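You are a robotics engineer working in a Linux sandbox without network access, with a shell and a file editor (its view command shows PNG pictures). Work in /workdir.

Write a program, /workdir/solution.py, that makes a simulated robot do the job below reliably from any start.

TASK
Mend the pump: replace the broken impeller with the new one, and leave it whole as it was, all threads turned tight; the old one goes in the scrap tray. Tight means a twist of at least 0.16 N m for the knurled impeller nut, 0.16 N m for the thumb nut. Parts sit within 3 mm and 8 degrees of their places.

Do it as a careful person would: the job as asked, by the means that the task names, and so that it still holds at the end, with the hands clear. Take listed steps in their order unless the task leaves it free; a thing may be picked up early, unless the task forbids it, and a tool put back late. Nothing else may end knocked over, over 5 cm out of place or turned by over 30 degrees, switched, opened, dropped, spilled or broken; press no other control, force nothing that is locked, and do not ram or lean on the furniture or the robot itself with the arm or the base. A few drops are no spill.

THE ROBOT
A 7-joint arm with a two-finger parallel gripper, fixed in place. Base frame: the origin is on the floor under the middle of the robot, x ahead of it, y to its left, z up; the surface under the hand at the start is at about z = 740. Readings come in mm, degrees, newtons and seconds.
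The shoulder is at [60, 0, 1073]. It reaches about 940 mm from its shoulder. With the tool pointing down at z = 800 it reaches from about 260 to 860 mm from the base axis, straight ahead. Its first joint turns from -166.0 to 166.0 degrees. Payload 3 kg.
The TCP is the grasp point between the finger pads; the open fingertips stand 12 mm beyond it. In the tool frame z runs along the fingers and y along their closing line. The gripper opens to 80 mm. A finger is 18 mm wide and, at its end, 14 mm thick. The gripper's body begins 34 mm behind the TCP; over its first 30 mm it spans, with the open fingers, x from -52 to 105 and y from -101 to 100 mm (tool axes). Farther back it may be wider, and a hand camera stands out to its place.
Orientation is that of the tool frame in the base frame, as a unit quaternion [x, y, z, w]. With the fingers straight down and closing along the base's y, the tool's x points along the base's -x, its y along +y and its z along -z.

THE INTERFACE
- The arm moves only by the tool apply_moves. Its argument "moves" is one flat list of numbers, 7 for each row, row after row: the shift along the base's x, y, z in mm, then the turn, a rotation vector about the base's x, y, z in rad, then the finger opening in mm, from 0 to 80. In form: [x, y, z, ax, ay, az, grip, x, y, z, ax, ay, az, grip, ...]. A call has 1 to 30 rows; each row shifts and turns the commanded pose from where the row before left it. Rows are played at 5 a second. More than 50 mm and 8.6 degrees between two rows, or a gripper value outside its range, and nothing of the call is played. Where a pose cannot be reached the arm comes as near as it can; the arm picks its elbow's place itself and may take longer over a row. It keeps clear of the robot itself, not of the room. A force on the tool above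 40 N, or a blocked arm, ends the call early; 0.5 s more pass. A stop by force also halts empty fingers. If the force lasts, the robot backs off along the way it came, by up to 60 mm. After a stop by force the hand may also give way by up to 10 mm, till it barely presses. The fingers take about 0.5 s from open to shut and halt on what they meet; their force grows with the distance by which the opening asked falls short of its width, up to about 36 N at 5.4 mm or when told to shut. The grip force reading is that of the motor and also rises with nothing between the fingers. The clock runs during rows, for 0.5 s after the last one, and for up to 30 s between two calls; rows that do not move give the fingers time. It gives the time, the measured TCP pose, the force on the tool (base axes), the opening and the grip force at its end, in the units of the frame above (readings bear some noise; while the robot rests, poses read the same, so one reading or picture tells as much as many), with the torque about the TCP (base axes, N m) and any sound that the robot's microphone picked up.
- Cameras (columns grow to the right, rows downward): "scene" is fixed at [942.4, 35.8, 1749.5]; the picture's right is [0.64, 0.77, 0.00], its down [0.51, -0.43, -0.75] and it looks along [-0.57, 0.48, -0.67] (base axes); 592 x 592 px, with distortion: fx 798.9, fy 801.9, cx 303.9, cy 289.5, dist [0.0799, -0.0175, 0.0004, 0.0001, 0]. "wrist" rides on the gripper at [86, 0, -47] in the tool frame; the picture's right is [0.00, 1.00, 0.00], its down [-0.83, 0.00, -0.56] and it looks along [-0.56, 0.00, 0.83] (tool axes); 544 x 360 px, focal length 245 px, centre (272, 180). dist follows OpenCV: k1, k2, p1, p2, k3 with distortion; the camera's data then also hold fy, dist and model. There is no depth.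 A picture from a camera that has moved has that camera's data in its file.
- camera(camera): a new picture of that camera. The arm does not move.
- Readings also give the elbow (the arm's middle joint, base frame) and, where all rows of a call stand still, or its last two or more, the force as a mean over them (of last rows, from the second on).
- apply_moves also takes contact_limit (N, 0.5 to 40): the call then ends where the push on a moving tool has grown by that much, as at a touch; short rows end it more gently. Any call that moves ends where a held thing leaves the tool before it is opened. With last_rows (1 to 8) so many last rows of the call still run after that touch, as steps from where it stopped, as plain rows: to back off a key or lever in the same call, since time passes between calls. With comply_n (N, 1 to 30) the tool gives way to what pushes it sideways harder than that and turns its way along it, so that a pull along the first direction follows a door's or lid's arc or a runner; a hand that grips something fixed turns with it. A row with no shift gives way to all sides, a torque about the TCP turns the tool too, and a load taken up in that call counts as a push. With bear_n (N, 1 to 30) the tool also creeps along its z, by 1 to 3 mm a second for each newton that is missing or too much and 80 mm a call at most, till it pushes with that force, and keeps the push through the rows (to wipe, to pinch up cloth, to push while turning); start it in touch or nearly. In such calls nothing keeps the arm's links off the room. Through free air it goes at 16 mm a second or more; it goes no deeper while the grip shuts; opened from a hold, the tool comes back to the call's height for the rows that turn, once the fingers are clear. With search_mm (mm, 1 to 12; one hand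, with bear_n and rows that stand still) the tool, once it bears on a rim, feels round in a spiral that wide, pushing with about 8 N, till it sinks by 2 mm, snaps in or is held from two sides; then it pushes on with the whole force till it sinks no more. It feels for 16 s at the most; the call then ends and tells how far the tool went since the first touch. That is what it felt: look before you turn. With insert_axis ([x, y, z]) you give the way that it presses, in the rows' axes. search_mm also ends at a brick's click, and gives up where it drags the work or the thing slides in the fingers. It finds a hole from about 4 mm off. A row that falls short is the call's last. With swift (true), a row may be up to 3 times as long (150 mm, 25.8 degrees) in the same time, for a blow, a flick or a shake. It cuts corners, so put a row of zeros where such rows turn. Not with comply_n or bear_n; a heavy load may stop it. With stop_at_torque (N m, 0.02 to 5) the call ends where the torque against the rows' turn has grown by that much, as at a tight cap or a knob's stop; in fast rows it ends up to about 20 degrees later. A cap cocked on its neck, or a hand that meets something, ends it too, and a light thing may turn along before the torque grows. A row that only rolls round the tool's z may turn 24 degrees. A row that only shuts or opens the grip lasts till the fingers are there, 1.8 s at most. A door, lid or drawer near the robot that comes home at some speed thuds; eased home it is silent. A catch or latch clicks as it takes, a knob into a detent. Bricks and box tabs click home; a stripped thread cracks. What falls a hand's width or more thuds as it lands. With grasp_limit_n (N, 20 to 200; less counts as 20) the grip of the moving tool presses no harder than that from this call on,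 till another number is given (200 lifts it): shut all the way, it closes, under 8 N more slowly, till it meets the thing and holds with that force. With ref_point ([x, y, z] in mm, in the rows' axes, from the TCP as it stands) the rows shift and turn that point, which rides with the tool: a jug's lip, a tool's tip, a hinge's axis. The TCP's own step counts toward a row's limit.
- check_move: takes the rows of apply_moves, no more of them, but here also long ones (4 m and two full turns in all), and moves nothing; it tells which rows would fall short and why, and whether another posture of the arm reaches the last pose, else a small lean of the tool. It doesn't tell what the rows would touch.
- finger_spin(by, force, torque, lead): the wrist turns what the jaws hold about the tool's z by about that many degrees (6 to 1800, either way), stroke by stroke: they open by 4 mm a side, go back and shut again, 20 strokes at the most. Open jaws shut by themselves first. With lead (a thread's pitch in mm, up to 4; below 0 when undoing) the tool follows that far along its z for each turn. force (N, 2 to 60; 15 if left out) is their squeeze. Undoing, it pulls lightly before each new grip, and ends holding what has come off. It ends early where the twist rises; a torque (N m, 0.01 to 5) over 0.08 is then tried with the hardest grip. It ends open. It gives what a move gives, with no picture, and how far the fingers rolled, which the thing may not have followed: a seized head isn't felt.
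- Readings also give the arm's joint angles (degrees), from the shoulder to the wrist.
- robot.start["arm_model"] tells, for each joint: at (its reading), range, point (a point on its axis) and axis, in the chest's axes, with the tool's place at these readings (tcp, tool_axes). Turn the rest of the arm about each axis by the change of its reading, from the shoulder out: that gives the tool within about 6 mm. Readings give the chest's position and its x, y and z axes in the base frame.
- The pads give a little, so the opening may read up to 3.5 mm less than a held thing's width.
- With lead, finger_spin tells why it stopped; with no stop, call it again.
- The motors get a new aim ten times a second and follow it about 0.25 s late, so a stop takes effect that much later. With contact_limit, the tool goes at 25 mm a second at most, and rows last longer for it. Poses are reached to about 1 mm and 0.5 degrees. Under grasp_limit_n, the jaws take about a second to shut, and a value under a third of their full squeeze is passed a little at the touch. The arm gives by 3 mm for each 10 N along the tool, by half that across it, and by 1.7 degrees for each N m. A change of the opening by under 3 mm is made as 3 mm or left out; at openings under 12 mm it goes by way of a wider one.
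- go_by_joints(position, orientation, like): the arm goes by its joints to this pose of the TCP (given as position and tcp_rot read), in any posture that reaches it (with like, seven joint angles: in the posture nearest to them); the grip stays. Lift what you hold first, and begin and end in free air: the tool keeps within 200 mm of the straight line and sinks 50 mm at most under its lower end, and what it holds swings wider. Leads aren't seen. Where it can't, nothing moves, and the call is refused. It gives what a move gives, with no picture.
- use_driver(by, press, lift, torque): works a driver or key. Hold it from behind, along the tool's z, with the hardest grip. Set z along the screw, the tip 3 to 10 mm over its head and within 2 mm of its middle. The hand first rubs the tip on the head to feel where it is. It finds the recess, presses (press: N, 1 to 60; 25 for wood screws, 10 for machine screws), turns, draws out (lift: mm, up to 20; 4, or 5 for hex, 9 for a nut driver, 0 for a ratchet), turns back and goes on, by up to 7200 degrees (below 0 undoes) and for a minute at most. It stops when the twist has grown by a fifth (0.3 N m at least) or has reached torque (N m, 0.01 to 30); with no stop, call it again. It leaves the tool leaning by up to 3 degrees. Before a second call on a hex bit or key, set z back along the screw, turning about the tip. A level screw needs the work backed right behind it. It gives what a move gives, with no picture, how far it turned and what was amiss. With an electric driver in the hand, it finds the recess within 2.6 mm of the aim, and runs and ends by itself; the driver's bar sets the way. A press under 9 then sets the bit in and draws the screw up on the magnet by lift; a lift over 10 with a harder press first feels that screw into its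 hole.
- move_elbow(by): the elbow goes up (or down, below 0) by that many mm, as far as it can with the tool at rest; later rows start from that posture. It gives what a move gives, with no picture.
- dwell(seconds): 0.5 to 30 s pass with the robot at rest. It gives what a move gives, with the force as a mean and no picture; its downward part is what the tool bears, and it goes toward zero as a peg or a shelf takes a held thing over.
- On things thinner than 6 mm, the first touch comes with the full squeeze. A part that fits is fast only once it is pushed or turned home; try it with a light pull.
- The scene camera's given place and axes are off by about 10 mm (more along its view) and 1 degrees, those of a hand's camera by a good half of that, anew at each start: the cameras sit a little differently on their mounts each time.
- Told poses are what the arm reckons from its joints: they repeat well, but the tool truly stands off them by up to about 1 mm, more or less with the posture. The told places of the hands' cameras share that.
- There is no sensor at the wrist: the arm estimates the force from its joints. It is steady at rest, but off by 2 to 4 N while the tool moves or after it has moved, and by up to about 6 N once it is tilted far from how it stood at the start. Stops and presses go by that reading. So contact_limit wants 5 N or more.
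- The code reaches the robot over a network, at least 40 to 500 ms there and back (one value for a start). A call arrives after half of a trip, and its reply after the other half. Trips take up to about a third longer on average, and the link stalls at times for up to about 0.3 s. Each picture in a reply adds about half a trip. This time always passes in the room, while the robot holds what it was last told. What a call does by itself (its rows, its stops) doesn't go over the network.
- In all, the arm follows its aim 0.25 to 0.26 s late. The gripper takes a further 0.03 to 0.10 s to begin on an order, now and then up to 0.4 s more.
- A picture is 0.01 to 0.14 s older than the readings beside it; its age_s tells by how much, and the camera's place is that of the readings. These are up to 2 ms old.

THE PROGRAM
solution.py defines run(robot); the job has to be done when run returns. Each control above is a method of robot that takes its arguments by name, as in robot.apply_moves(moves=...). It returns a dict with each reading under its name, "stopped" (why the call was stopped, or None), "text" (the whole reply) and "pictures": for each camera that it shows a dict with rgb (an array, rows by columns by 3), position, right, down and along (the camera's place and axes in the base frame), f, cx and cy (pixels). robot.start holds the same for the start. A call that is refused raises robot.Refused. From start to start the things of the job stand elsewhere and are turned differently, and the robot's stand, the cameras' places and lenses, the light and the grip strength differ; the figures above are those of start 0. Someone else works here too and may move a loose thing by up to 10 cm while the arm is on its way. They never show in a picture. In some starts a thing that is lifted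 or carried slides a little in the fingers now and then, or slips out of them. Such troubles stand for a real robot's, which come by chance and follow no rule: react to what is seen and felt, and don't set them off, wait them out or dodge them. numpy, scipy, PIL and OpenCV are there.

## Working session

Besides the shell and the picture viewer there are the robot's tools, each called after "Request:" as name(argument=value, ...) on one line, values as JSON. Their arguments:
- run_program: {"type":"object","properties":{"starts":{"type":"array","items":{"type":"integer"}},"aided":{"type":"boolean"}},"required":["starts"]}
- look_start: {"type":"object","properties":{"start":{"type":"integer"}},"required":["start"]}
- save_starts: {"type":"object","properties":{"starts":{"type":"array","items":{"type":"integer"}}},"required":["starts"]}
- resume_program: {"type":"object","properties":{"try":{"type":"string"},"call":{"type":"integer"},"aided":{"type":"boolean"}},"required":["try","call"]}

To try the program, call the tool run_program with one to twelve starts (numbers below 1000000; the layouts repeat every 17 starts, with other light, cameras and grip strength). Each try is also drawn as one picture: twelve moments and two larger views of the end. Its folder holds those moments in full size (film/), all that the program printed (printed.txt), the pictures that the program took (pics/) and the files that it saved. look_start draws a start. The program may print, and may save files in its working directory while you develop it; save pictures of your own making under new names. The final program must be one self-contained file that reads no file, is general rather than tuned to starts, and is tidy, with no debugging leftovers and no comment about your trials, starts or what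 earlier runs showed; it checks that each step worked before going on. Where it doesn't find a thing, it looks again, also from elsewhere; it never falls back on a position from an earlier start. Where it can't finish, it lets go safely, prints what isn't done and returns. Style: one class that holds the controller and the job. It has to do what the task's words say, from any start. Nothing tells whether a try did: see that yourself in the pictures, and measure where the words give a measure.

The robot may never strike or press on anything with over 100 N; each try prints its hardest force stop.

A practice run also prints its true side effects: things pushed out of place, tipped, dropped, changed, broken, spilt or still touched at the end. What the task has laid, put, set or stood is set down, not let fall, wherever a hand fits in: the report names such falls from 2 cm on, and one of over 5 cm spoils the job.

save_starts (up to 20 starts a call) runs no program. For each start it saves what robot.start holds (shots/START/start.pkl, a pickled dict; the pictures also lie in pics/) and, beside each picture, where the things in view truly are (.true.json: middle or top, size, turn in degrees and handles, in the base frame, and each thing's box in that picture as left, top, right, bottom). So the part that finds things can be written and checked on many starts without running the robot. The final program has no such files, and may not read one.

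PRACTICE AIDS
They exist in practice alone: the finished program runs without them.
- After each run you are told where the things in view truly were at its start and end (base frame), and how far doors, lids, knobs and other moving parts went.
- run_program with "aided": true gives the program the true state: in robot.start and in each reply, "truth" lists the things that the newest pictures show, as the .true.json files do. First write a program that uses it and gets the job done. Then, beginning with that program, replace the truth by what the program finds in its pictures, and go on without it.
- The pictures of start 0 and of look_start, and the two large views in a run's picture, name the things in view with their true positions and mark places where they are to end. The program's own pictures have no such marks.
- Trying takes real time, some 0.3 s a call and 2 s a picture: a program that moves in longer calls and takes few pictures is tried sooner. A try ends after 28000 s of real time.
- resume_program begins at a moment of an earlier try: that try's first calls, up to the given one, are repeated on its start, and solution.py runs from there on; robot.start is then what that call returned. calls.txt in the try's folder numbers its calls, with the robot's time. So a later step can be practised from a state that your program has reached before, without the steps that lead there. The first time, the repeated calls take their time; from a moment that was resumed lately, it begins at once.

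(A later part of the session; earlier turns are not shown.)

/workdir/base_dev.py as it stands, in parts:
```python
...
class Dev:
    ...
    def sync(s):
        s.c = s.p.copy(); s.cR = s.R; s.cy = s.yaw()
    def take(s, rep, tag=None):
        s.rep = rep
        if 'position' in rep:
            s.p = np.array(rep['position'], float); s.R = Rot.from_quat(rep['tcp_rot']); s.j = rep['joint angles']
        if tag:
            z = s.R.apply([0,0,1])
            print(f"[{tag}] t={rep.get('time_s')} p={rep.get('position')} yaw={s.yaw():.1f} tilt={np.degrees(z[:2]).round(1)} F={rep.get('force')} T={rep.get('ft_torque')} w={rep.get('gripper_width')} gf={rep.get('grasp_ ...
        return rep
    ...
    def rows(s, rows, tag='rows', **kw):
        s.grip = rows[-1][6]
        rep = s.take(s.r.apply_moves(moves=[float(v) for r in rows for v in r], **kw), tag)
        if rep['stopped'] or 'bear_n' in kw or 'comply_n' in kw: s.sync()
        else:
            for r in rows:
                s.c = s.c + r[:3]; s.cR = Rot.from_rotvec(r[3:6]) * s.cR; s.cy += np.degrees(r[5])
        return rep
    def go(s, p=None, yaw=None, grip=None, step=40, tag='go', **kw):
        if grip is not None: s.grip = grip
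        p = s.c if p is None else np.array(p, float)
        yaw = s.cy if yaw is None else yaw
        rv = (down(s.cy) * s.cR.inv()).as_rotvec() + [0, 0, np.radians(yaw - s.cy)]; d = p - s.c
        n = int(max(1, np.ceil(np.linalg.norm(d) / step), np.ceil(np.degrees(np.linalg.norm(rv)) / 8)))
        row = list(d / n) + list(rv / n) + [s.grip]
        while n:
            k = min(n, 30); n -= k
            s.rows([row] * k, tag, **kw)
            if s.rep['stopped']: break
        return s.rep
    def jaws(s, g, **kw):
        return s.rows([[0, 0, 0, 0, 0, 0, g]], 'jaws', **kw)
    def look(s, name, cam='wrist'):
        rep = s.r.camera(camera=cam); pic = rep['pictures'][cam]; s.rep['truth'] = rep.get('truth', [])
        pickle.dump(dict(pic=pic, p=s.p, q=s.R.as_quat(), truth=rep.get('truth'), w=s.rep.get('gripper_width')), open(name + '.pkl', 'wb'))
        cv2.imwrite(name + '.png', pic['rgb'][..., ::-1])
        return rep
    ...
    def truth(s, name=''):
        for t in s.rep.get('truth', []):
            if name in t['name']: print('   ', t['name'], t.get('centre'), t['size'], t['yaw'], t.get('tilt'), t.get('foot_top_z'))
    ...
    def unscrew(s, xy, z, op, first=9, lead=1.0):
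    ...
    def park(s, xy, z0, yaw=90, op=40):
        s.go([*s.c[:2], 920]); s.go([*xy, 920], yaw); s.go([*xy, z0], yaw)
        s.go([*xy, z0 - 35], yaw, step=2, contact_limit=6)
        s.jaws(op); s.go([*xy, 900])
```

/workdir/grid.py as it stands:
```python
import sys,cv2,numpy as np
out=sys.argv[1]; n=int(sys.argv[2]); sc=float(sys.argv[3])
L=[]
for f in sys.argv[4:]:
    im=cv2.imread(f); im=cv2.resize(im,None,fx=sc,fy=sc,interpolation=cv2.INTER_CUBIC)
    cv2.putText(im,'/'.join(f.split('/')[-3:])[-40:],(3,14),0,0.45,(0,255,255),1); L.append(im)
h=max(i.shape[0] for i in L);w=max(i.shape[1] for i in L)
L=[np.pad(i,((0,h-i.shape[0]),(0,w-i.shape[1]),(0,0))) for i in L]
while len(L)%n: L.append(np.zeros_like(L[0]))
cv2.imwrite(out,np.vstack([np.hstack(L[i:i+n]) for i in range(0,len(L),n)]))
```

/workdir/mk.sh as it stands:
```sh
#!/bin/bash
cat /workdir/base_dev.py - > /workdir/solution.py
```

```bash
cd /workdir; tail -3 runs/005_start0/calls.txt; cat /workdir/runs/006_start0/printed.txt | grep -v -e fwd -e back | cut -c1-230
```

```text
61 276.9 s apply_moves
62 278.3 s apply_moves
63 278.5 s camera
[go] t=279.2 p=[246.9, 637.1, 919.2] yaw=221.7 tilt=[ 0.1 -0.1] F=[-2.0, -0.2, -0.6] T=[-0.08, -0.18, -0.04] w=23.8 gf=36.2 j3=49.8 j7=-126.4  
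[go] t=283.2 p=[30.6, 589.6, 920.3] yaw=90.1 tilt=[-0.1 -0.4] F=[1.9, -1.5, 0.1] T=[0.09, 0.09, 0.07] w=23.8 gf=36.0 j3=35.0 j7=14.4  
[go] t=284.6 p=[30.2, 589.9, 769.9] yaw=90.2 tilt=[-0.2 -0.4] F=[-1.2, -0.1, 0.8] T=[-0.02, -0.19, 0.02] w=23.8 gf=35.8 j3=24.7 j7=22.6  
[go] t=286.9 p=[30.6, 590.2, 758.6] yaw=90.2 tilt=[-0.2 -0.5] F=[-2.0, -2.5, 2.9] T=[0.13, -0.24, 0.07] w=23.8 gf=36.1 j3=23.9 j7=23.0 stopped in row 8: the force on the tool changed by as much as was asked; the commanded pose now
[jaws] t=287.9 p=[30.6, 590.2, 758.6] yaw=90.2 tilt=[-0.2 -0.5] F=[-2.1, -2.5, 2.6] T=[0.14, -0.2, 0.08] w=39.6 gf=0.1 j3=23.9 j7=23.0  
[go] t=289.4 p=[29.7, 589.2, 899.6] yaw=90.2 tilt=[0.1 0.2] F=[-0.4, 1.2, -0.3] T=[-0.26, -0.03, 0.02] w=39.6 gf=0.0 j3=33.9 j7=16.1  
[go] t=291.7 p=[199.7, 718.0, 897.6] yaw=29.7 tilt=[ 0.3 -0.1] F=[0.8, 0.5, 0.3] T=[-0.12, 0.04, 0.06] w=33.7 gf=0.1 j3=16.9 j7=56.7  
[go] t=293.3 p=[199.0, 718.4, 852.8] yaw=29.8 tilt=[ 0.3 -0.2] F=[-2.1, -0.8, 4.3] T=[0.0, -0.13, 0.07] w=33.7 gf=0.0 j3=16.0 j7=57.2  
[pull] t=350.4 p=[199.9, 719.6, 860.7] yaw=222.2 tilt=[-0.3  0.1] F=[-1.5, 5.7, -2.9] T=[0.31, -0.21, 0.12] w=23.8 gf=35.7 j3=40.8 j7=-125.0  
[pull] t=357.9 p=[199.7, 719.4, 861.1] yaw=221.8 tilt=[-0.1  0.1] F=[-1.6, 7.0, -6.5] T=[0.14, -0.27, -0.01] w=23.8 gf=36.1 j3=38.5 j7=-125.5  
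[pull] t=365.5 p=[199.3, 718.1, 865.8] yaw=221.6 tilt=[-0.3 -0.1] F=[-0.9, 0.2, -0.1] T=[-0.11, -0.04, -0.02] w=23.8 gf=36.3 j3=39.5 j7=-125.1  
[go] t=367.2 p=[199.0, 718.1, 890.6] yaw=221.5 tilt=[-0.4 -0. ] F=[-2.1, -0.9, -1.8] T=[-0.03, -0.29, -0.13] w=23.8 gf=36.1 j3=40.5 j7=-125.5  
[go] t=368.0 p=[199.5, 717.8, 922.9] yaw=221.5 tilt=[-0.3 -0.1] F=[-1.7, -0.6, 1.9] T=[0.0, -0.07, -0.1] w=23.8 gf=35.8 j3=41.7 j7=-126.1  
[go] t=372.1 p=[29.9, 639.7, 922.9] yaw=90.1 tilt=[-0.   0.2] F=[-0.1, -0.1, 1.0] T=[-0.1, 0.04, -0.08] w=23.4 gf=36.1 j3=25.7 j7=12.4  
[go] t=373.6 p=[29.5, 640.5, 773.7] yaw=89.8 tilt=[0.1 0.4] F=[-1.8, 0.2, 1.8] T=[-0.1, -0.2, -0.02] w=23.4 gf=36.5 j3=19.4 j7=17.6  
[go] t=376.4 p=[29.6, 640.6, 757.3] yaw=89.8 tilt=[0.  0.2] F=[-0.5, -2.0, 1.8] T=[0.23, -0.01, 0.06] w=23.4 gf=36.1 j3=18.7 j7=18.0 stopped in row 11: the force on the tool changed by as much as was asked; the commanded pose now 
[jaws] t=377.4 p=[29.6, 640.6, 757.3] yaw=89.8 tilt=[0.  0.2] F=[-0.7, -1.8, 1.4] T=[0.21, -0.02, 0.07] w=40.6 gf=0.0 j3=18.7 j7=18.0  
[go] t=378.9 p=[30.0, 639.0, 900.0] yaw=89.7 tilt=[-0.1  0.2] F=[-1.6, 0.5, 0.5] T=[-0.25, -0.2, -0.03] w=40.6 gf=0.1 j3=25.4 j7=13.7  
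[go] t=380.5 p=[200.0, 664.3, 959.5] yaw=89.8 tilt=[-0.2  0.2] F=[-2.4, -0.7, 1.7] T=[-0.01, -0.22, -0.13] w=50.5 gf=0.0 j3=23.8 j7=-3.5  
    new impeller [315.0, 517.0, 753.0] [77.0, 78.0, 27.0] 45.0 0 [740.0, 767.0]
    suction plate [200.0, 665.0, 815.0] [128.0, 128.0, 19.0] 0.0 0 [806.0, 825.0]
    strainer cage [200.0, 665.0, 831.0] [128.0, 128.0, 43.0] 0.0 0 [810.0, 853.0]
    thumb nut [30.0, 641.0, 747.0] [25.0, 25.0, 14.0] 18.0 0 [740.0, 754.0]
    thumb nut [30.0, 540.0, 747.0] [25.0, 25.0, 14.0] 179.0 0 [740.0, 754.0]
    thumb nut [31.0, 590.0, 747.0] [25.0, 25.0, 14.0] 15.0 0 [740.0, 754.0]
    scrap None [119.0, 119.0] -63.0 None None
    scrap tray [395.0, 687.0, 755.0] [125.0, 125.0, 30.0] -63.0 0 [740.0, 770.0]
    leaflet [288.0, 994.0, 873.0] [420.0, 193.0, 265.0] -8.0 0 [740.0, 1005.0]
[go] t=381.8 p=[200.1, 664.1, 900.4] yaw=90.3 tilt=[-0.   0.2] F=[-1.4, 2.1, 2.1] T=[-0.38, -0.16, 0.02] w=50.5 gf=0.0 j3=22.4 j7=-2.4  
[go] t=383.6 p=[199.7, 663.8, 853.1] yaw=90.3 tilt=[0. 0.] F=[0.4, 0.4, 2.1] T=[-0.05, 0.07, 0.02] w=50.5 gf=0.0 j3=21.0 j7=-1.3  
[jaws] t=385.4 p=[199.8, 663.8, 853.3] yaw=90.3 tilt=[0.2 0. ] F=[0.3, 0.8, 2.1] T=[-0.07, 0.08, 0.05] w=33.0 gf=36.4 j3=20.9 j7=-1.2  
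[go] t=389.8 p=[200.0, 664.4, 910.4] yaw=90.3 tilt=[0.2 0. ] F=[-0.7, -0.1, -1.9] T=[-0.11, -0.11, -0.05] w=33.0 gf=35.9 j3=22.7 j7=-2.5  
    new impeller [315.0, 517.0, 753.0] [77.0, 78.0, 27.0] 45.0 0 [740.0, 767.0]
    suction plate [200.0, 665.0, 815.0] [128.0, 128.0, 19.0] 0.0 0 [806.0, 825.0]
    strainer cage [201.0, 666.0, 888.0] [128.0, 128.0, 43.0] 0.0 0 [867.0, 910.0]
    knurled impeller nut [200.0, 665.0, 821.0] [23.0, 23.0, 14.0] 0.0 0 [814.0, 828.0]
    thumb nut [30.0, 641.0, 747.0] [25.0, 25.0, 14.0] 18.0 0 [740.0, 754.0]
    thumb nut [30.0, 540.0, 747.0] [25.0, 25.0, 14.0] 179.0 0 [740.0, 754.0]
    thumb nut [31.0, 590.0, 747.0] [25.0, 25.0, 14.0] 15.0 0 [740.0, 754.0]
    scrap None [119.0, 119.0] -63.0 None None
    scrap tray [395.0, 687.0, 755.0] [125.0, 125.0, 30.0] -63.0 0 [740.0, 770.0]
    leaflet [288.0, 994.0, 873.0] [420.0, 193.0, 265.0] -8.0 0 [740.0, 1005.0]
[go] t=391.1 p=[200.0, 664.2, 949.6] yaw=90.2 tilt=[ 0.  -0.2] F=[-1.0, -1.0, -1.8] T=[0.08, -0.15, -0.03] w=33.0 gf=36.1 j3=23.8 j7=-3.3  
[go] t=392.2 p=[199.9, 665.1, 920.3] yaw=90.3 tilt=[0.1 0.1] F=[0.2, -0.8, 0.3] T=[-0.03, 0.1, -0.05] w=33.0 gf=35.8 j3=23.1 j7=-2.7  
[go] t=394.4 p=[-99.9, 639.1, 919.9] yaw=90.2 tilt=[0.2 0. ] F=[0.7, 0.0, -0.3] T=[-0.15, 0.03, 0.07] w=33.0 gf=36.1 j3=28.6 j7=25.5  
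[go] t=395.7 p=[-100.2, 640.0, 800.8] yaw=90.3 tilt=[-0.   0.2] F=[-1.1, -0.2, -0.5] T=[-0.12, -0.16, 0.07] w=33.0 gf=35.8 j3=23.6 j7=29.1  
[go] t=398.7 p=[-100.1, 640.3, 783.4] yaw=90.2 tilt=[0.1 0.1] F=[-1.6, 0.8, 3.1] T=[-0.11, -0.19, 0.07] w=33.0 gf=36.1 j3=22.7 j7=29.5 stopped in row 12: the force on the tool changed by as much as was asked; the commanded pose no
[jaws] t=399.7 p=[-100.3, 639.1, 783.0] yaw=90.3 tilt=[0.1 0.1] F=[0.1, 0.3, 1.2] T=[-0.15, -0.06, 0.14] w=50.2 gf=0.0 j3=22.6 j7=29.6  
[go] t=400.9 p=[-100.6, 638.8, 899.8] yaw=90.3 tilt=[0.1 0.1] F=[-0.2, 0.1, 0.5] T=[-0.21, -0.11, 0.03] w=50.2 gf=0.1 j3=28.0 j7=26.3  
[go] t=401.8 p=[-100.8, 639.1, 880.2] yaw=90.3 tilt=[0.2 0.1] F=[-1.6, 0.7, 0.9] T=[-0.14, -0.13, -0.07] w=50.2 gf=0.0 j3=27.2 j7=26.9  
    new impeller [315.0, 517.0, 753.0] [77.0, 78.0, 27.0] 45.0 0 [740.0, 767.0]
    suction plate [200.0, 665.0, 815.0] [128.0, 128.0, 19.0] 0.0 0 [806.0, 825.0]
    strainer cage [-98.0, 642.0, 761.0] [128.0, 128.0, 43.0] 0.0 0 [740.0, 783.0]
    knurled impeller nut [200.0, 665.0, 821.0] [23.0, 23.0, 14.0] 0.0 0 [814.0, 828.0]
    thumb nut [30.0, 641.0, 747.0] [25.0, 25.0, 14.0] 18.0 0 [740.0, 754.0]
    thumb nut [30.0, 540.0, 747.0] [25.0, 25.0, 14.0] 179.0 0 [740.0, 754.0]
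    thumb nut [31.0, 590.0, 747.0] [25.0, 25.0, 14.0] 15.0 0 [740.0, 754.0]
    scrap None [119.0, 119.0] -63.0 None None
[go] t=404.2 p=[200.4, 664.1, 960.1] yaw=89.9 tilt=[-0.2 -0.1] F=[-2.7, -0.9, 2.6] T=[-0.01, -0.28, 0.04] w=60.1 gf=0.0 j3=25.4 j7=-3.1  
    new impeller [315.0, 517.0, 753.0] [77.0, 78.0, 27.0] 45.0 0 [740.0, 767.0]
    suction plate [200.0, 665.0, 815.0] [128.0, 128.0, 19.0] 0.0 0 [806.0, 825.0]
    strainer cage [-98.0, 642.0, 761.0] [128.0, 128.0, 43.0] 0.0 0 [740.0, 783.0]
    knurled impeller nut [200.0, 665.0, 821.0] [23.0, 23.0, 14.0] 0.0 0 [814.0, 828.0]
    thumb nut [30.0, 641.0, 747.0] [25.0, 25.0, 14.0] 18.0 0 [740.0, 754.0]
    thumb nut [30.0, 540.0, 747.0] [25.0, 25.0, 14.0] 179.0 0 [740.0, 754.0]
    thumb nut [31.0, 590.0, 747.0] [25.0, 25.0, 14.0] 15.0 0 [740.0, 754.0]
    broken impeller [200.0, 665.0, 800.0] [77.0, 78.0, 27.0] 0.0 0 [787.0, 814.0]
    scrap None [119.0, 119.0] -63.0 None None
    scrap tray [395.0, 687.0, 755.0] [125.0, 125.0, 30.0] -63.0 0 [740.0, 770.0]
    leaflet [288.0, 994.0, 873.0] [420.0, 193.0, 265.0] -8.0 0 [740.0, 1005.0]
[go] t=405.5 p=[199.6, 664.6, 890.3] yaw=89.9 tilt=[-0.2 -0.1] F=[-1.1, -0.7, 2.9] T=[0.03, -0.01, 0.0] w=60.1 gf=0.0 j3=23.5 j7=-1.2  
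[go] t=406.8 p=[200.4, 664.2, 860.0] yaw=89.8 tilt=[-0.2 -0.1] F=[-2.2, 0.4, -1.4] T=[-0.11, -0.28, 0.05] w=60.1 gf=0.1 j3=22.5 j7=-0.5  
```

```bash
cd /workdir && python3 grid.py v/a.png 2 1.6 runs/006_start0/a[1345678].png runs/006_start0/a7s.png
```

```text
(no output)
```

View /workdir/v/a.png

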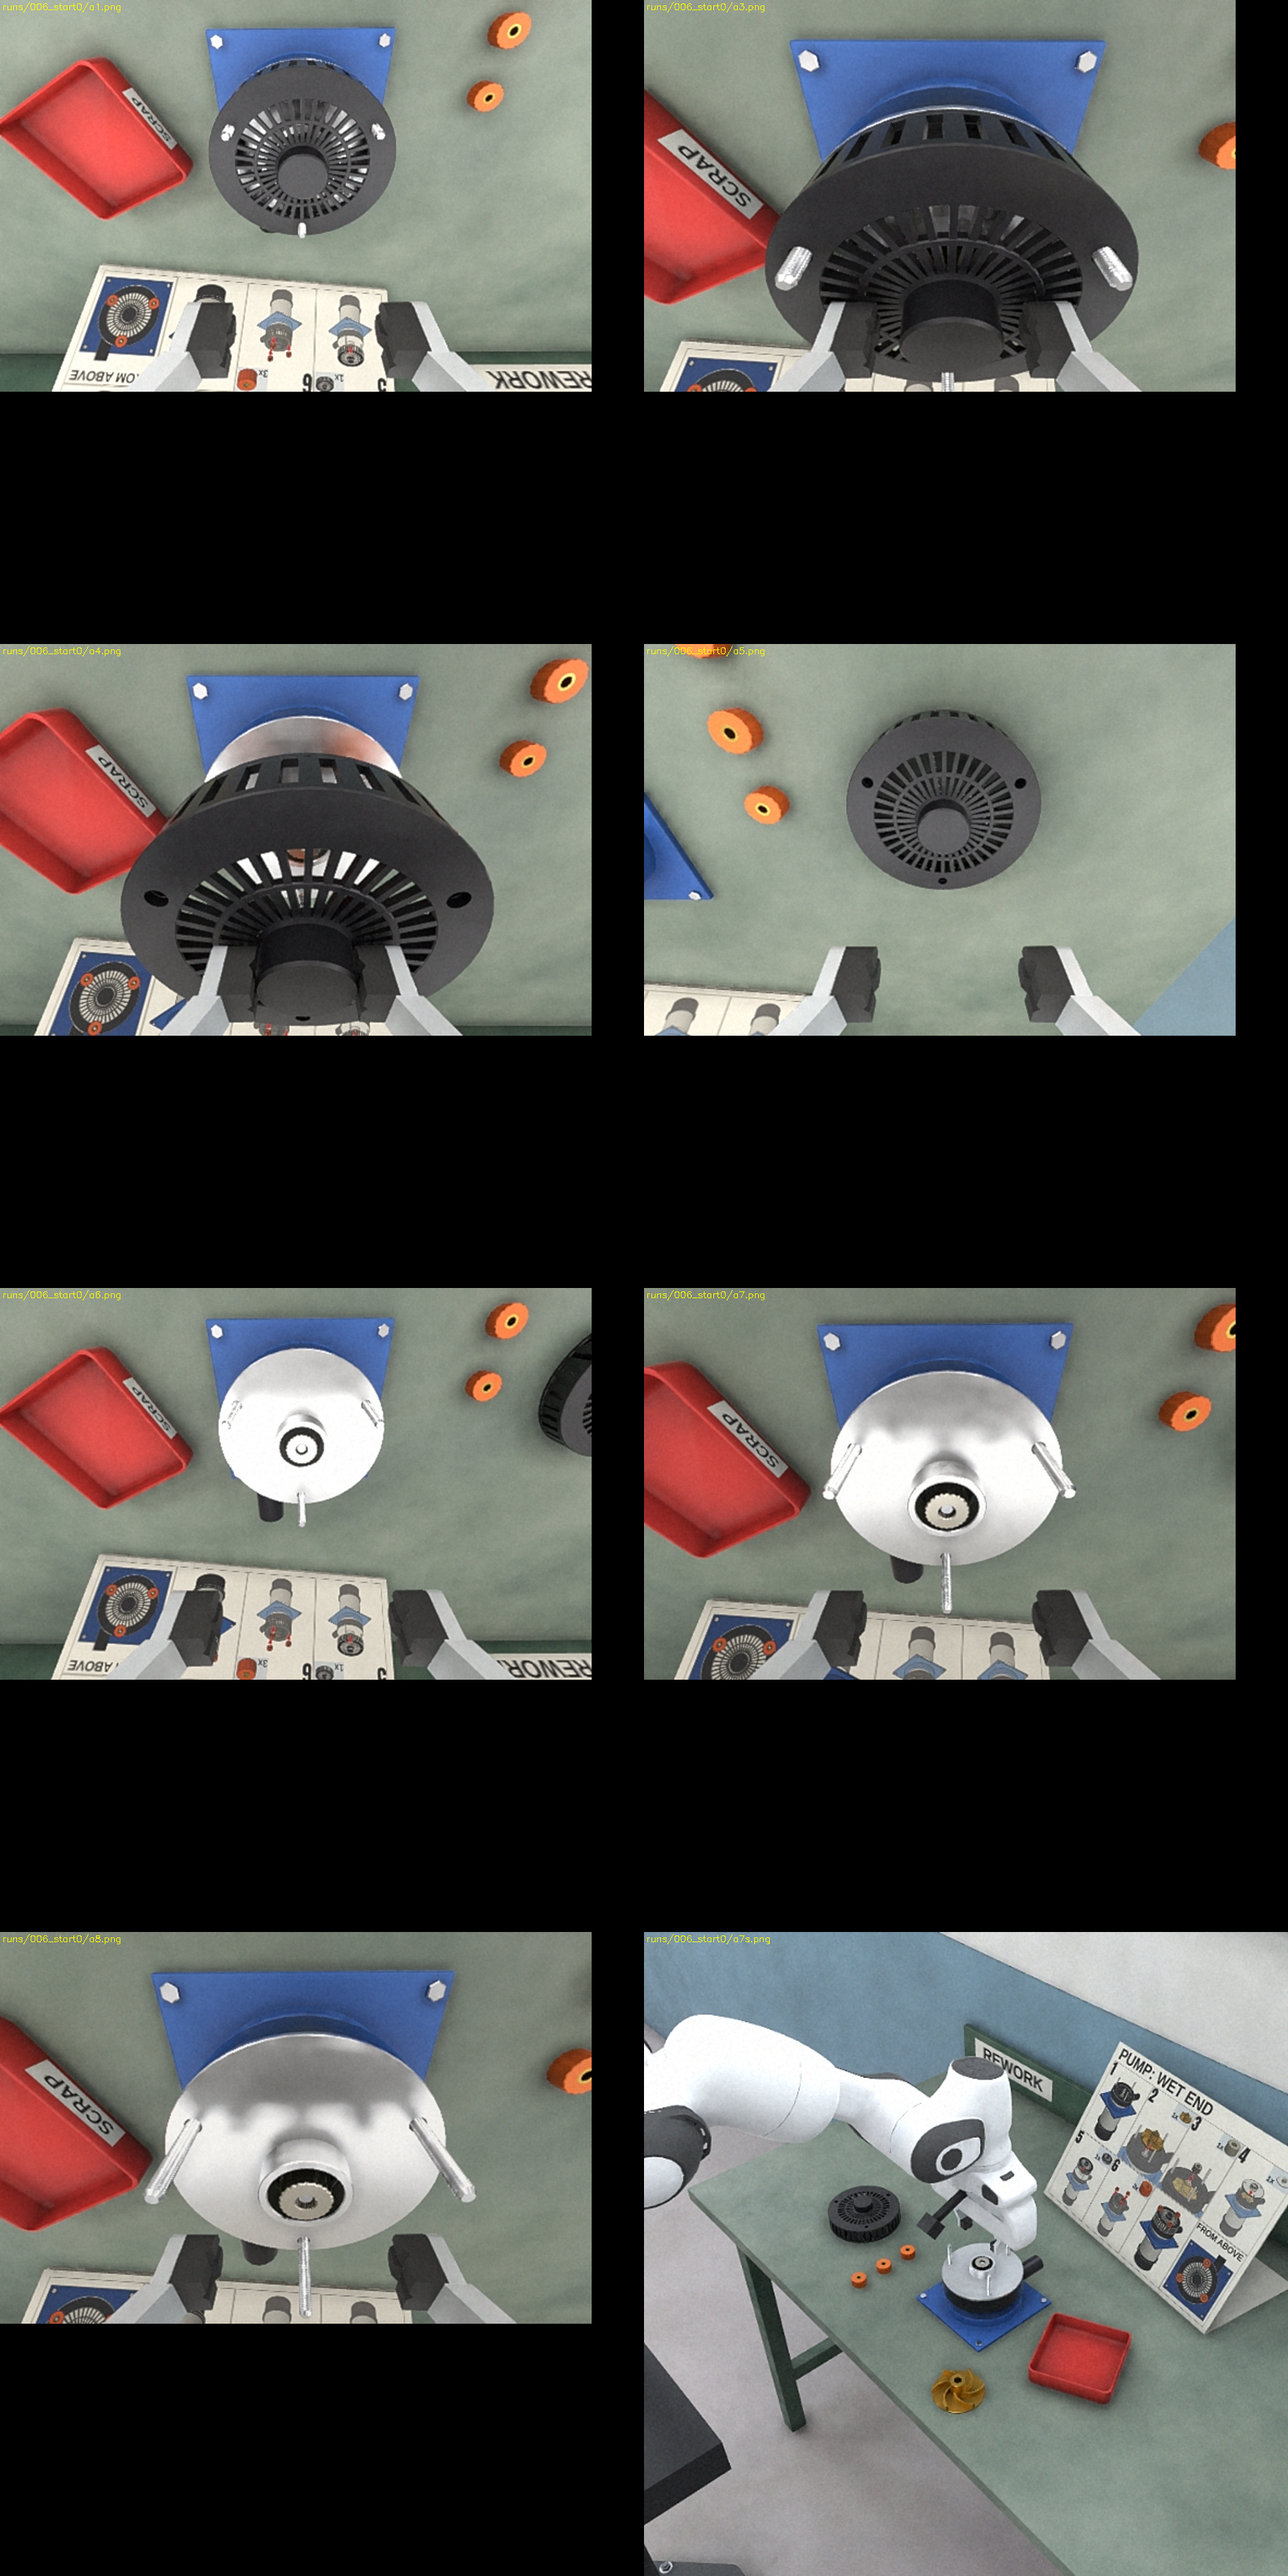

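```bash
cd /workdir && tail -1 runs/006_start0/calls.txt && sed -i 's/rep.get(.stopped.) or ..,/(rep.get("stopped") or "")[:50],/' base_dev.py && ./mk.sh <<'E'

def run(robot):
    d = Dev(robot)
    d.go([200,665,825], 90, step=10)
    d.jaws(0); d.look('a1'); d.go([200,665,885], step=3, contact_limit=20); d.look('a2'); d.truth('plate')
    d.park([-100, 790], 775, op=60)
    d.go([-100,790,860]); d.look('a3'); d.truth('plate')
    d.go([-100,790,920]); d.go([200,665,920]); d.go([200,665,880], 90); d.look('a4')
    d.unscrew([200,665], 829, 33, first=6)
    d.look('a5'); d.truth('impeller')
    d.park([30,690], 770); d.go([30,690,820]); d.look('a6'); d.truth('impeller')
    d.go([30,690,920]); d.go([200,665,920]); d.go([200,665,880], 90); d.look('a7')
    d.go([200,665,850], 90); d.look('a8')
E
```

```text
132 406.9 s camera
```

Request:
resume_program(try="006_start0", call=131, aided=true)

```text
start 0: the program ran to its end; ended at 498 s after 49 calls; force stops 0; side effects: none; picture: runs/007_start0/film.png
truly, at the start (base frame, mm): new impeller middle [315.0, 517.0, 753.0], turned 45.0 degrees; suction plate middle [200.0, 665.0, 815.0], turned 0.0 degrees; strainer cage middle [200.0, 665.0, 831.0], turned 0.0 degrees; thumb nut middle [200.0, 719.0, 845.0], turned 0.0 degrees; thumb nut middle [153.0, 638.0, 845.0], turned 0.0 degrees; thumb nut middle [247.0, 638.0, 845.0], turned 0.0 degrees; scrap top [395.0, 687.0, 744.0], turned -63.0 degrees
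truly, at the end (base frame, mm): new impeller middle [315.0, 517.0, 753.0], turned 45.0 degrees; suction plate middle [-98.0, 787.0, 749.0], turned 0.0 degrees; strainer cage middle [-99.0, 641.0, 761.0], turned 0.0 degrees; knurled impeller nut middle [200.0, 665.0, 821.0], turned 0.0 degrees; thumb nut middle [30.0, 641.0, 747.0], turned 21.0 degrees; thumb nut middle [30.0, 540.0, 747.0], turned 179.0 degrees; thumb nut middle [31.0, 590.0, 747.0], turned 15.0 degrees; broken impeller middle [200.0, 665.0, 800.0], turned 0.0 degrees; scrap top [395.0, 687.0, 744.0], turned -63.0 degrees; scrap tray middle [395.0, 687.0, 755.0], turned -63.0 degrees; leaflet middle [288.0, 994.0, 873.0], turned -8.0 degrees
6, -0.12, -0.06] w=0.0 gf=28.0 j3=22.7 j7=-133.2  
[back] t=470.2 p=[200.4, 661.5, 872.8] yaw=29.2 tilt=[0.1 0.1] F=[-0.8, -2.1, 1.1] T=[0.12, -0.16, 0.02] w=33.0 gf=0.2 j3=-11.7 j7=43.2  
[fwd] t=472.8 p=[200.4, 662.2, 874.1] yaw=222.5 tilt=[-0.3  0.1] F=[-0.5, 1.1, -0.3] T=[-0.27, -0.09, 0.01] w=0.0 gf=28.7 j3=23.2 j7=-133.5  
[pull] t=473.9 p=[200.7, 662.2, 877.3] yaw=221.8 tilt=[-0.3  0.1] F=[-1.0, 1.0, -0.3] T=[-0.2, -0.02, -0.02] w=0.0 gf=27.7 j3=23.2 j7=-133.0  
[go] t=475.5 p=[200.3, 662.4, 902.7] yaw=221.8 tilt=[-0.3  0.1] F=[0.4, -0.4, 0.4] T=[0.01, 0.0, -0.09] w=0.0 gf=28.1 j3=24.3 j7=-133.5  
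    new impeller [315.0, 517.0, 753.0] [77.0, 78.0, 27.0] 45.0 0 [740.0, 767.0]
    knurled impeller nut [200.0, 665.0, 821.0] [23.0, 23.0, 14.0] 0.0 0 [814.0, 828.0]
    broken impeller [200.0, 665.0, 800.0] [77.0, 78.0, 27.0] 0.0 0 [787.0, 814.0]
[go] t=476.8 p=[200.4, 662.4, 961.1] yaw=221.8 tilt=[-0.4  0.1] F=[-1.5, -0.2, -1.0] T=[-0.12, -0.18, -0.12] w=0.0 gf=28.3 j3=24.5 j7=-135.4  
[go] t=480.8 p=[30.7, 687.6, 960.9] yaw=89.8 tilt=[ 0.2 -0. ] F=[-1.3, -0.6, -0.2] T=[0.03, -0.23, -0.05] w=0.0 gf=27.5 j3=6.7 j7=5.0  
[go] t=482.4 p=[30.4, 687.8, 811.0] yaw=89.8 tilt=[0.1 0.1] F=[-0.1, -0.5, 2.0] T=[0.01, -0.02, -0.01] w=0.0 gf=28.0 j3=5.0 j7=5.7  
[go] t=486.7 p=[30.6, 688.0, 776.8] yaw=89.8 tilt=[0.1 0.1] F=[0.7, -1.2, 2.8] T=[-0.01, 0.09, -0.02] w=0.0 gf=27.8 j3=4.9 j7=6.0  
[jaws] t=487.8 p=[30.5, 688.1, 777.0] yaw=89.8 tilt=[0.1 0.1] F=[0.7, -1.2, 2.9] T=[-0.04, 0.12, 0.0] w=39.9 gf=0.0 j3=4.9 j7=6.0  
[go] t=489.4 p=[30.5, 687.2, 942.0] yaw=89.8 tilt=[0.1 0.1] F=[-0.9, -1.5, 0.1] T=[0.02, -0.12, 0.0] w=39.9 gf=0.0 j3=7.5 j7=5.4  
[go] t=490.5 p=[30.8, 688.0, 862.9] yaw=89.8 tilt=[0.1 0.1] F=[-0.8, -0.2, 0.9] T=[-0.02, -0.13, 0.11] w=39.9 gf=0.0 j3=5.6 j7=5.4  
    new impeller [315.0, 517.0, 753.0] [77.0, 78.0, 27.0] 45.0 0 [740.0, 767.0]
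    broken impeller [200.0, 665.0, 800.0] [77.0, 78.0, 27.0] 0.0 0 [787.0, 814.0]
[go] t=491.9 p=[30.3, 687.4, 961.8] yaw=89.8 tilt=[0.1 0.1] F=[0.1, 1.2, 2.4] T=[-0.22, 0.04, -0.07] w=39.9 gf=0.0 j3=7.1 j7=5.1  
[go] t=494.3 p=[200.6, 663.2, 962.2] yaw=89.8 tilt=[0.1 0.1] F=[-1.7, -0.2, 1.4] T=[-0.06, -0.25, 0.04] w=39.9 gf=0.1 j3=3.0 j7=-10.8  
[go] t=496.1 p=[200.3, 662.6, 922.1] yaw=89.8 tilt=[0.1 0.1] F=[-0.2, -1.6, 1.5] T=[0.16, -0.02, -0.02] w=39.9 gf=0.0 j3=3.2 j7=-10.5  
[go] t=497.3 p=[200.7, 662.9, 892.7] yaw=89.8 tilt=[0.1 0.1] F=[-1.0, -0.2, 2.1] T=[-0.17, 0.0, 0.02] w=39.9 gf=0.1 j3=3.4 j7=-10.3
```

```bash
cd /workdir; tail -1 runs/007_start0/calls.txt; cat /workdir/runs/007_start0/printed.txt | grep -v -e back -e '^.go' | cut -c1-200;  python3 grid.py v/a.png 2 1.6 runs/007_start0/a[1-8].png
```

```text
180 497.4 s camera
[jaws] t=409.6 p=[199.8, 665.5, 824.5] yaw=90.0 tilt=[ 0.  -0.2] F=[-0.9, -0.1, 0.6] T=[-0.15, -0.21, 0.02] w=40.9 gf=35.7 j3=21.2 j7=0.2  
    suction plate [201.0, 665.0, 876.0] [128.0, 128.0, 19.0] 0.0 0 [867.0, 886.0]
[jaws] t=426.2 p=[-99.1, 787.1, 779.9] yaw=90.0 tilt=[0.2 0.4] F=[0.0, 1.1, 1.6] T=[-0.22, -0.09, 0.01] w=59.7 gf=0.1 j3=-0.4 j7=11.5  
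    suction plate [-98.0, 787.0, 749.0] [128.0, 128.0, 19.0] 0.0 0 [740.0, 759.0]
[fwd] t=440.9 p=[200.5, 662.6, 870.0] yaw=222.3 tilt=[-0.3  0. ] F=[-2.0, 0.3, 1.3] T=[-0.24, -0.2, -0.15] w=0.0 gf=28.0 j3=23.1 j7=-133.3  
[fwd] t=446.2 p=[201.3, 661.9, 870.0] yaw=222.5 tilt=[-0.   0.1] F=[-0.6, -0.8, -0.1] T=[0.06, -0.1, 0.0] w=0.0 gf=27.9 j3=22.1 j7=-133.7  
[fwd] t=451.7 p=[200.2, 662.0, 870.8] yaw=221.8 tilt=[-0.4 -0. ] F=[-2.4, -1.0, 1.7] T=[0.09, -0.2, 0.04] w=0.0 gf=27.9 j3=22.2 j7=-133.3  
[fwd] t=456.9 p=[200.5, 662.6, 872.0] yaw=222.2 tilt=[-0.1 -0.4] F=[-2.2, -1.2, 0.7] T=[-0.03, -0.22, 0.15] w=0.0 gf=28.1 j3=23.4 j7=-132.9  
[fwd] t=462.2 p=[201.0, 662.1, 872.2] yaw=222.2 tilt=[-0.2 -0.4] F=[-0.2, 1.8, 0.5] T=[-0.38, -0.05, -0.03] w=0.0 gf=28.3 j3=22.2 j7=-133.6  
[fwd] t=467.6 p=[200.0, 662.3, 874.0] yaw=222.2 tilt=[ 0.  -0.1] F=[-1.6, 0.0, -0.7] T=[-0.16, -0.12, -0.06] w=0.0 gf=28.0 j3=22.7 j7=-133.2  
[fwd] t=472.8 p=[200.4, 662.2, 874.1] yaw=222.5 tilt=[-0.3  0.1] F=[-0.5, 1.1, -0.3] T=[-0.27, -0.09, 0.01] w=0.0 gf=28.7 j3=23.2 j7=-133.5  
[pull] t=473.9 p=[200.7, 662.2, 877.3] yaw=221.8 tilt=[-0.3  0.1] F=[-1.0, 1.0, -0.3] T=[-0.2, -0.02, -0.02] w=0.0 gf=27.7 j3=23.2 j7=-133.0  
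    new impeller [315.0, 517.0, 753.0] [77.0, 78.0, 27.0] 45.0 0 [740.0, 767.0]
    knurled impeller nut [200.0, 665.0, 821.0] [23.0, 23.0, 14.0] 0.0 0 [814.0, 828.0]
    broken impeller [200.0, 665.0, 800.0] [77.0, 78.0, 27.0] 0.0 0 [787.0, 814.0]
[jaws] t=487.8 p=[30.5, 688.1, 777.0] yaw=89.8 tilt=[0.1 0.1] F=[0.7, -1.2, 2.9] T=[-0.04, 0.12, 0.0] w=39.9 gf=0.0 j3=4.9 j7=6.0  
    new impeller [315.0, 517.0, 753.0] [77.0, 78.0, 27.0] 45.0 0 [740.0, 767.0]
    broken impeller [200.0, 665.0, 800.0] [77.0, 78.0, 27.0] 0.0 0 [787.0, 814.0]
```

View /workdir/v/a.png

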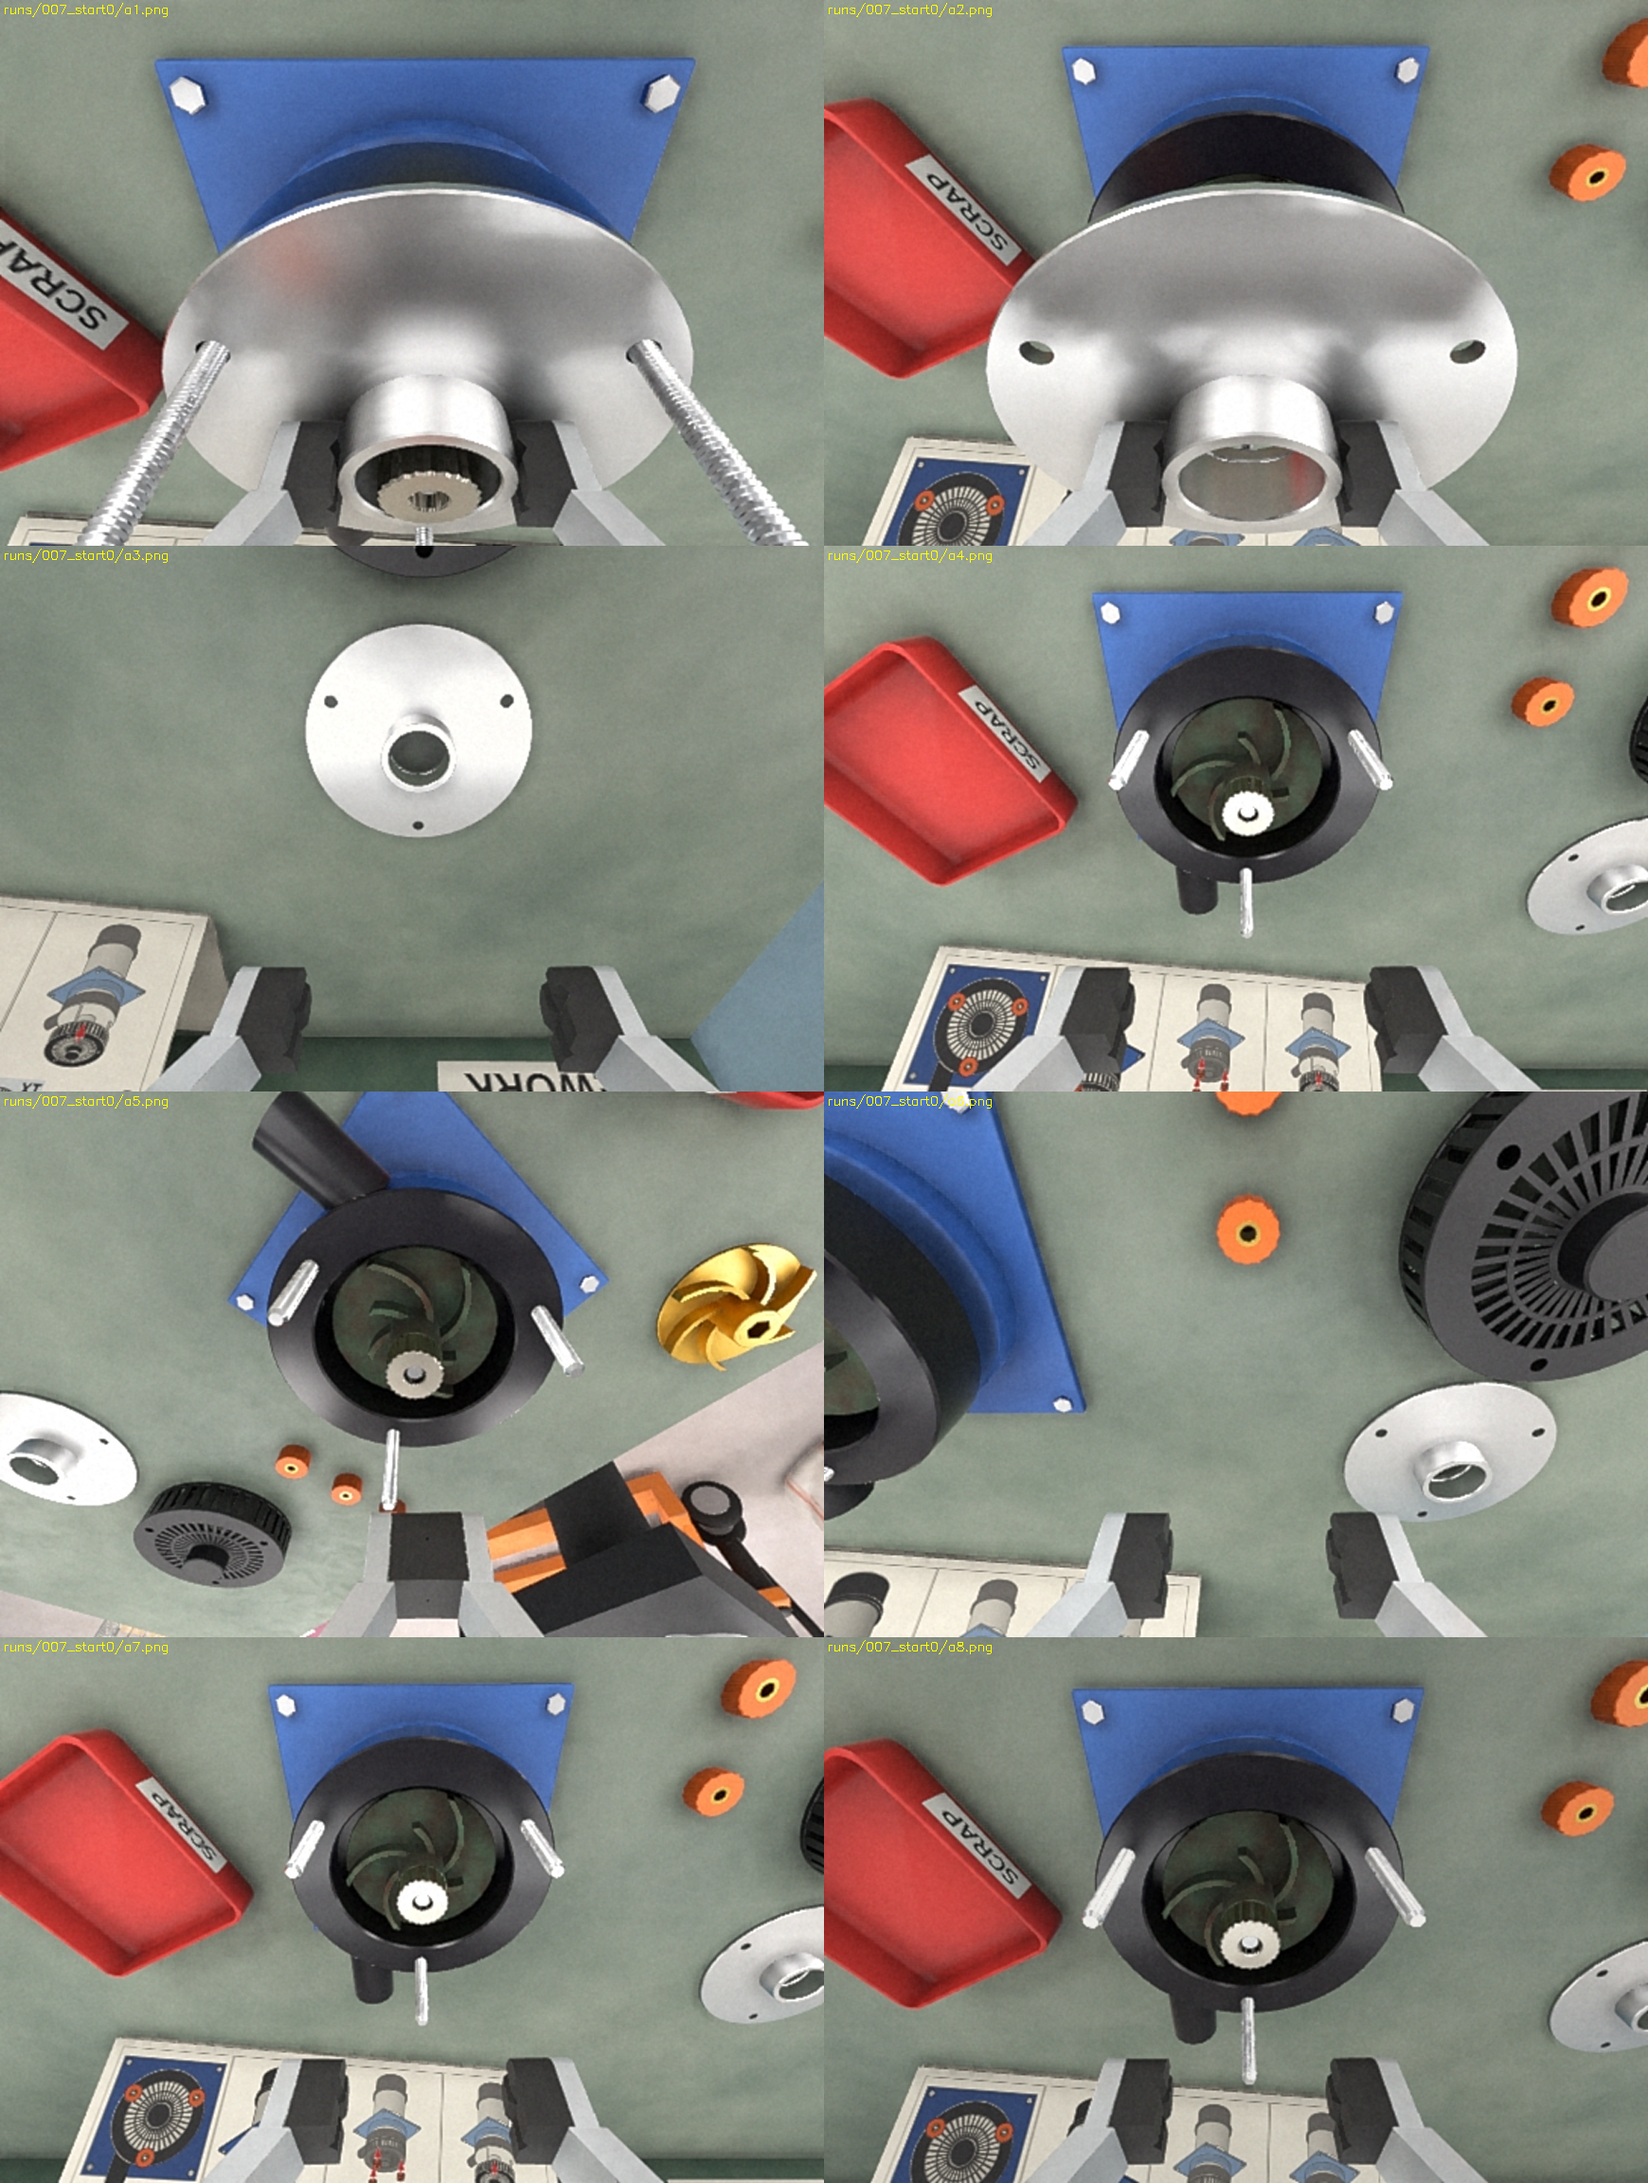

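```bash
cd /workdir; head -16 runs/007_start0/printed.txt | cut -c1-220; sed -n 132,150p runs/007_start0/calls.txt | tr '\n' ';'
```

```text
[go] t=408.1 p=[200.0, 665.8, 824.8] yaw=90.0 tilt=[-0.2  0. ] F=[-0.4, -1.1, 1.6] T=[0.03, -0.14, -0.07] w=60.1 gf=0.0 j3=21.3 j7=0.2  
[jaws] t=409.6 p=[199.8, 665.5, 824.5] yaw=90.0 tilt=[ 0.  -0.2] F=[-0.9, -0.1, 0.6] T=[-0.15, -0.21, 0.02] w=40.9 gf=35.7 j3=21.2 j7=0.2  
[go] t=414.7 p=[200.0, 665.8, 885.2] yaw=90.0 tilt=[ 0.  -0.2] F=[-0.5, -0.7, -4.6] T=[-0.06, -0.03, -0.08] w=40.9 gf=35.8 j3=23.4 j7=-1.1  
    suction plate [201.0, 665.0, 876.0] [128.0, 128.0, 19.0] 0.0 0 [867.0, 886.0]
[go] t=415.8 p=[200.4, 665.4, 920.1] yaw=90.0 tilt=[ 0.  -0.3] F=[0.4, -0.8, -2.8] T=[-0.05, -0.02, 0.06] w=40.9 gf=35.8 j3=24.4 j7=-1.9  
[go] t=419.3 p=[-99.7, 788.4, 919.5] yaw=90.0 tilt=[ 0.  -0.3] F=[-1.1, 1.2, -3.3] T=[-0.32, -0.13, 0.06] w=40.9 gf=35.4 j3=2.8 j7=11.9  
[go] t=420.9 p=[-99.3, 789.3, 811.7] yaw=90.0 tilt=[-0.2  0. ] F=[0.5, -0.9, -1.3] T=[-0.06, -0.1, -0.06] w=40.9 gf=36.0 j3=1.2 j7=11.6  
[go] t=425.2 p=[-99.0, 786.9, 779.6] yaw=90.0 tilt=[0.2 0.3] F=[-0.4, -0.2, -1.8] T=[-0.04, -0.12, 0.03] w=40.9 gf=36.2 j3=-0.4 j7=11.5  
[jaws] t=426.2 p=[-99.1, 787.1, 779.9] yaw=90.0 tilt=[0.2 0.4] F=[0.0, 1.1, 1.6] T=[-0.22, -0.09, 0.01] w=59.7 gf=0.1 j3=-0.4 j7=11.5  
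[go] t=428.3 p=[-99.1, 787.1, 939.7] yaw=90.0 tilt=[0.2 0.4] F=[-1.3, -0.1, -0.6] T=[-0.05, -0.1, 0.09] w=59.7 gf=0.0 j3=0.9 j7=11.8  
[go] t=429.3 p=[-99.3, 786.8, 900.0] yaw=90.0 tilt=[0.3 0.3] F=[0.6, -0.7, 1.4] T=[-0.04, -0.02, -0.03] w=59.7 gf=0.0 j3=1.1 j7=11.9  
    suction plate [-98.0, 787.0, 749.0] [128.0, 128.0, 19.0] 0.0 0 [740.0, 759.0]
[go] t=430.7 p=[-99.1, 786.0, 959.6] yaw=90.0 tilt=[0.2 0.3] F=[-2.8, -0.6, 1.5] T=[0.01, -0.37, 0.08] w=59.7 gf=0.1 j3=1.4 j7=11.8  
[go] t=433.3 p=[200.4, 662.2, 960.2] yaw=90.2 tilt=[0.2 0.5] F=[-1.7, 0.2, 0.9] T=[-0.17, -0.38, 0.02] w=59.7 gf=0.1 j3=-1.9 j7=-12.7  
[go] t=434.1 p=[200.6, 662.8, 920.5] yaw=90.0 tilt=[0.2 0.4] F=[-0.9, 1.7, 2.3] T=[-0.28, -0.11, -0.06] w=59.7 gf=0.0 j3=-3.5 j7=-13.2  
[go] t=436.6 p=[200.2, 662.4, 913.4] yaw=29.8 tilt=[0.3 0.2] F=[-1.2, 0.0, 1.0] T=[-0.11, -0.13, 0.08] w=32.7 gf=0.1 j3=-14.0 j7=42.7  
132 408.1 s apply_moves;133 409.6 s apply_moves;134 409.8 s camera;135 414.7 s apply_moves;136 414.9 s camera;137 415.8 s apply_moves;138 419.3 s apply_moves;139 420.9 s apply_moves;140 425.2 s apply_moves;141 426.2 s apply_moves;142 428.3 s apply_moves;143 429.3 s apply_moves;144 429.4 s camera;145 430.7 s apply_moves;146 433.3 s apply_moves;147 434.1 s apply_moves;148 434.2 s camera;149 436.6 s apply_moves;150 438.2 s apply_moves;
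```

```bash
cd /workdir && python3 - <<'E'
s=open('base_dev.py').read()
s=s.replace("""s.cy += np.degrees(r[5])
""","""s.cy += np.degrees(r[5])
            if np.linalg.norm(s.c - s.p) > 8: print('SHORT', rep['text'].split('chest axes')[1][50:]); s.sync()
            elif np.linalg.norm(rep['force']) < 4: s.c += 0.3 * (s.p - s.c)
""")
s=s.replace("tag='go'","tag=None")
open('base_dev.py','w').write(s)
E
./mk.sh <<'E'

def run(robot):
    d = Dev(robot); d.grip = 0
    d.park([-240, 660], 775, op=60)
    d.go([200,665,920])
    d.unscrew([200,665], 829, 33, first=6)
    d.look('a1'); d.truth('impeller')
    d.park([30,690], 770); d.go([30,690,820]); d.look('a2'); d.truth('impeller')
    d.go([30,690,920]); d.go([200,665,920]); d.go([200,665,850], 90, grip=36); d.look('a3')
    d.go([200,665,816], 90, step=3, contact_limit=8, tag='down'); d.look('a4'); d.look('s4', 'scene')
    d.jaws(0); d.go([200,665,880], step=3, contact_limit=30, tag='lift'); d.look('a5'); d.truth('impeller')
    d.park([395,687], 790); d.truth('broken')
    d.go([200,665,920]); d.go([200,665,850], 90, grip=36); d.look('a6')
    d.go([200,665,830], 90, grip=36); d.look('a7')
    d.go([200,665,920]); d.go([315,517,920], 45); d.go([315,517,810]); d.look('a8')
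E
```

```text
(no output)
```

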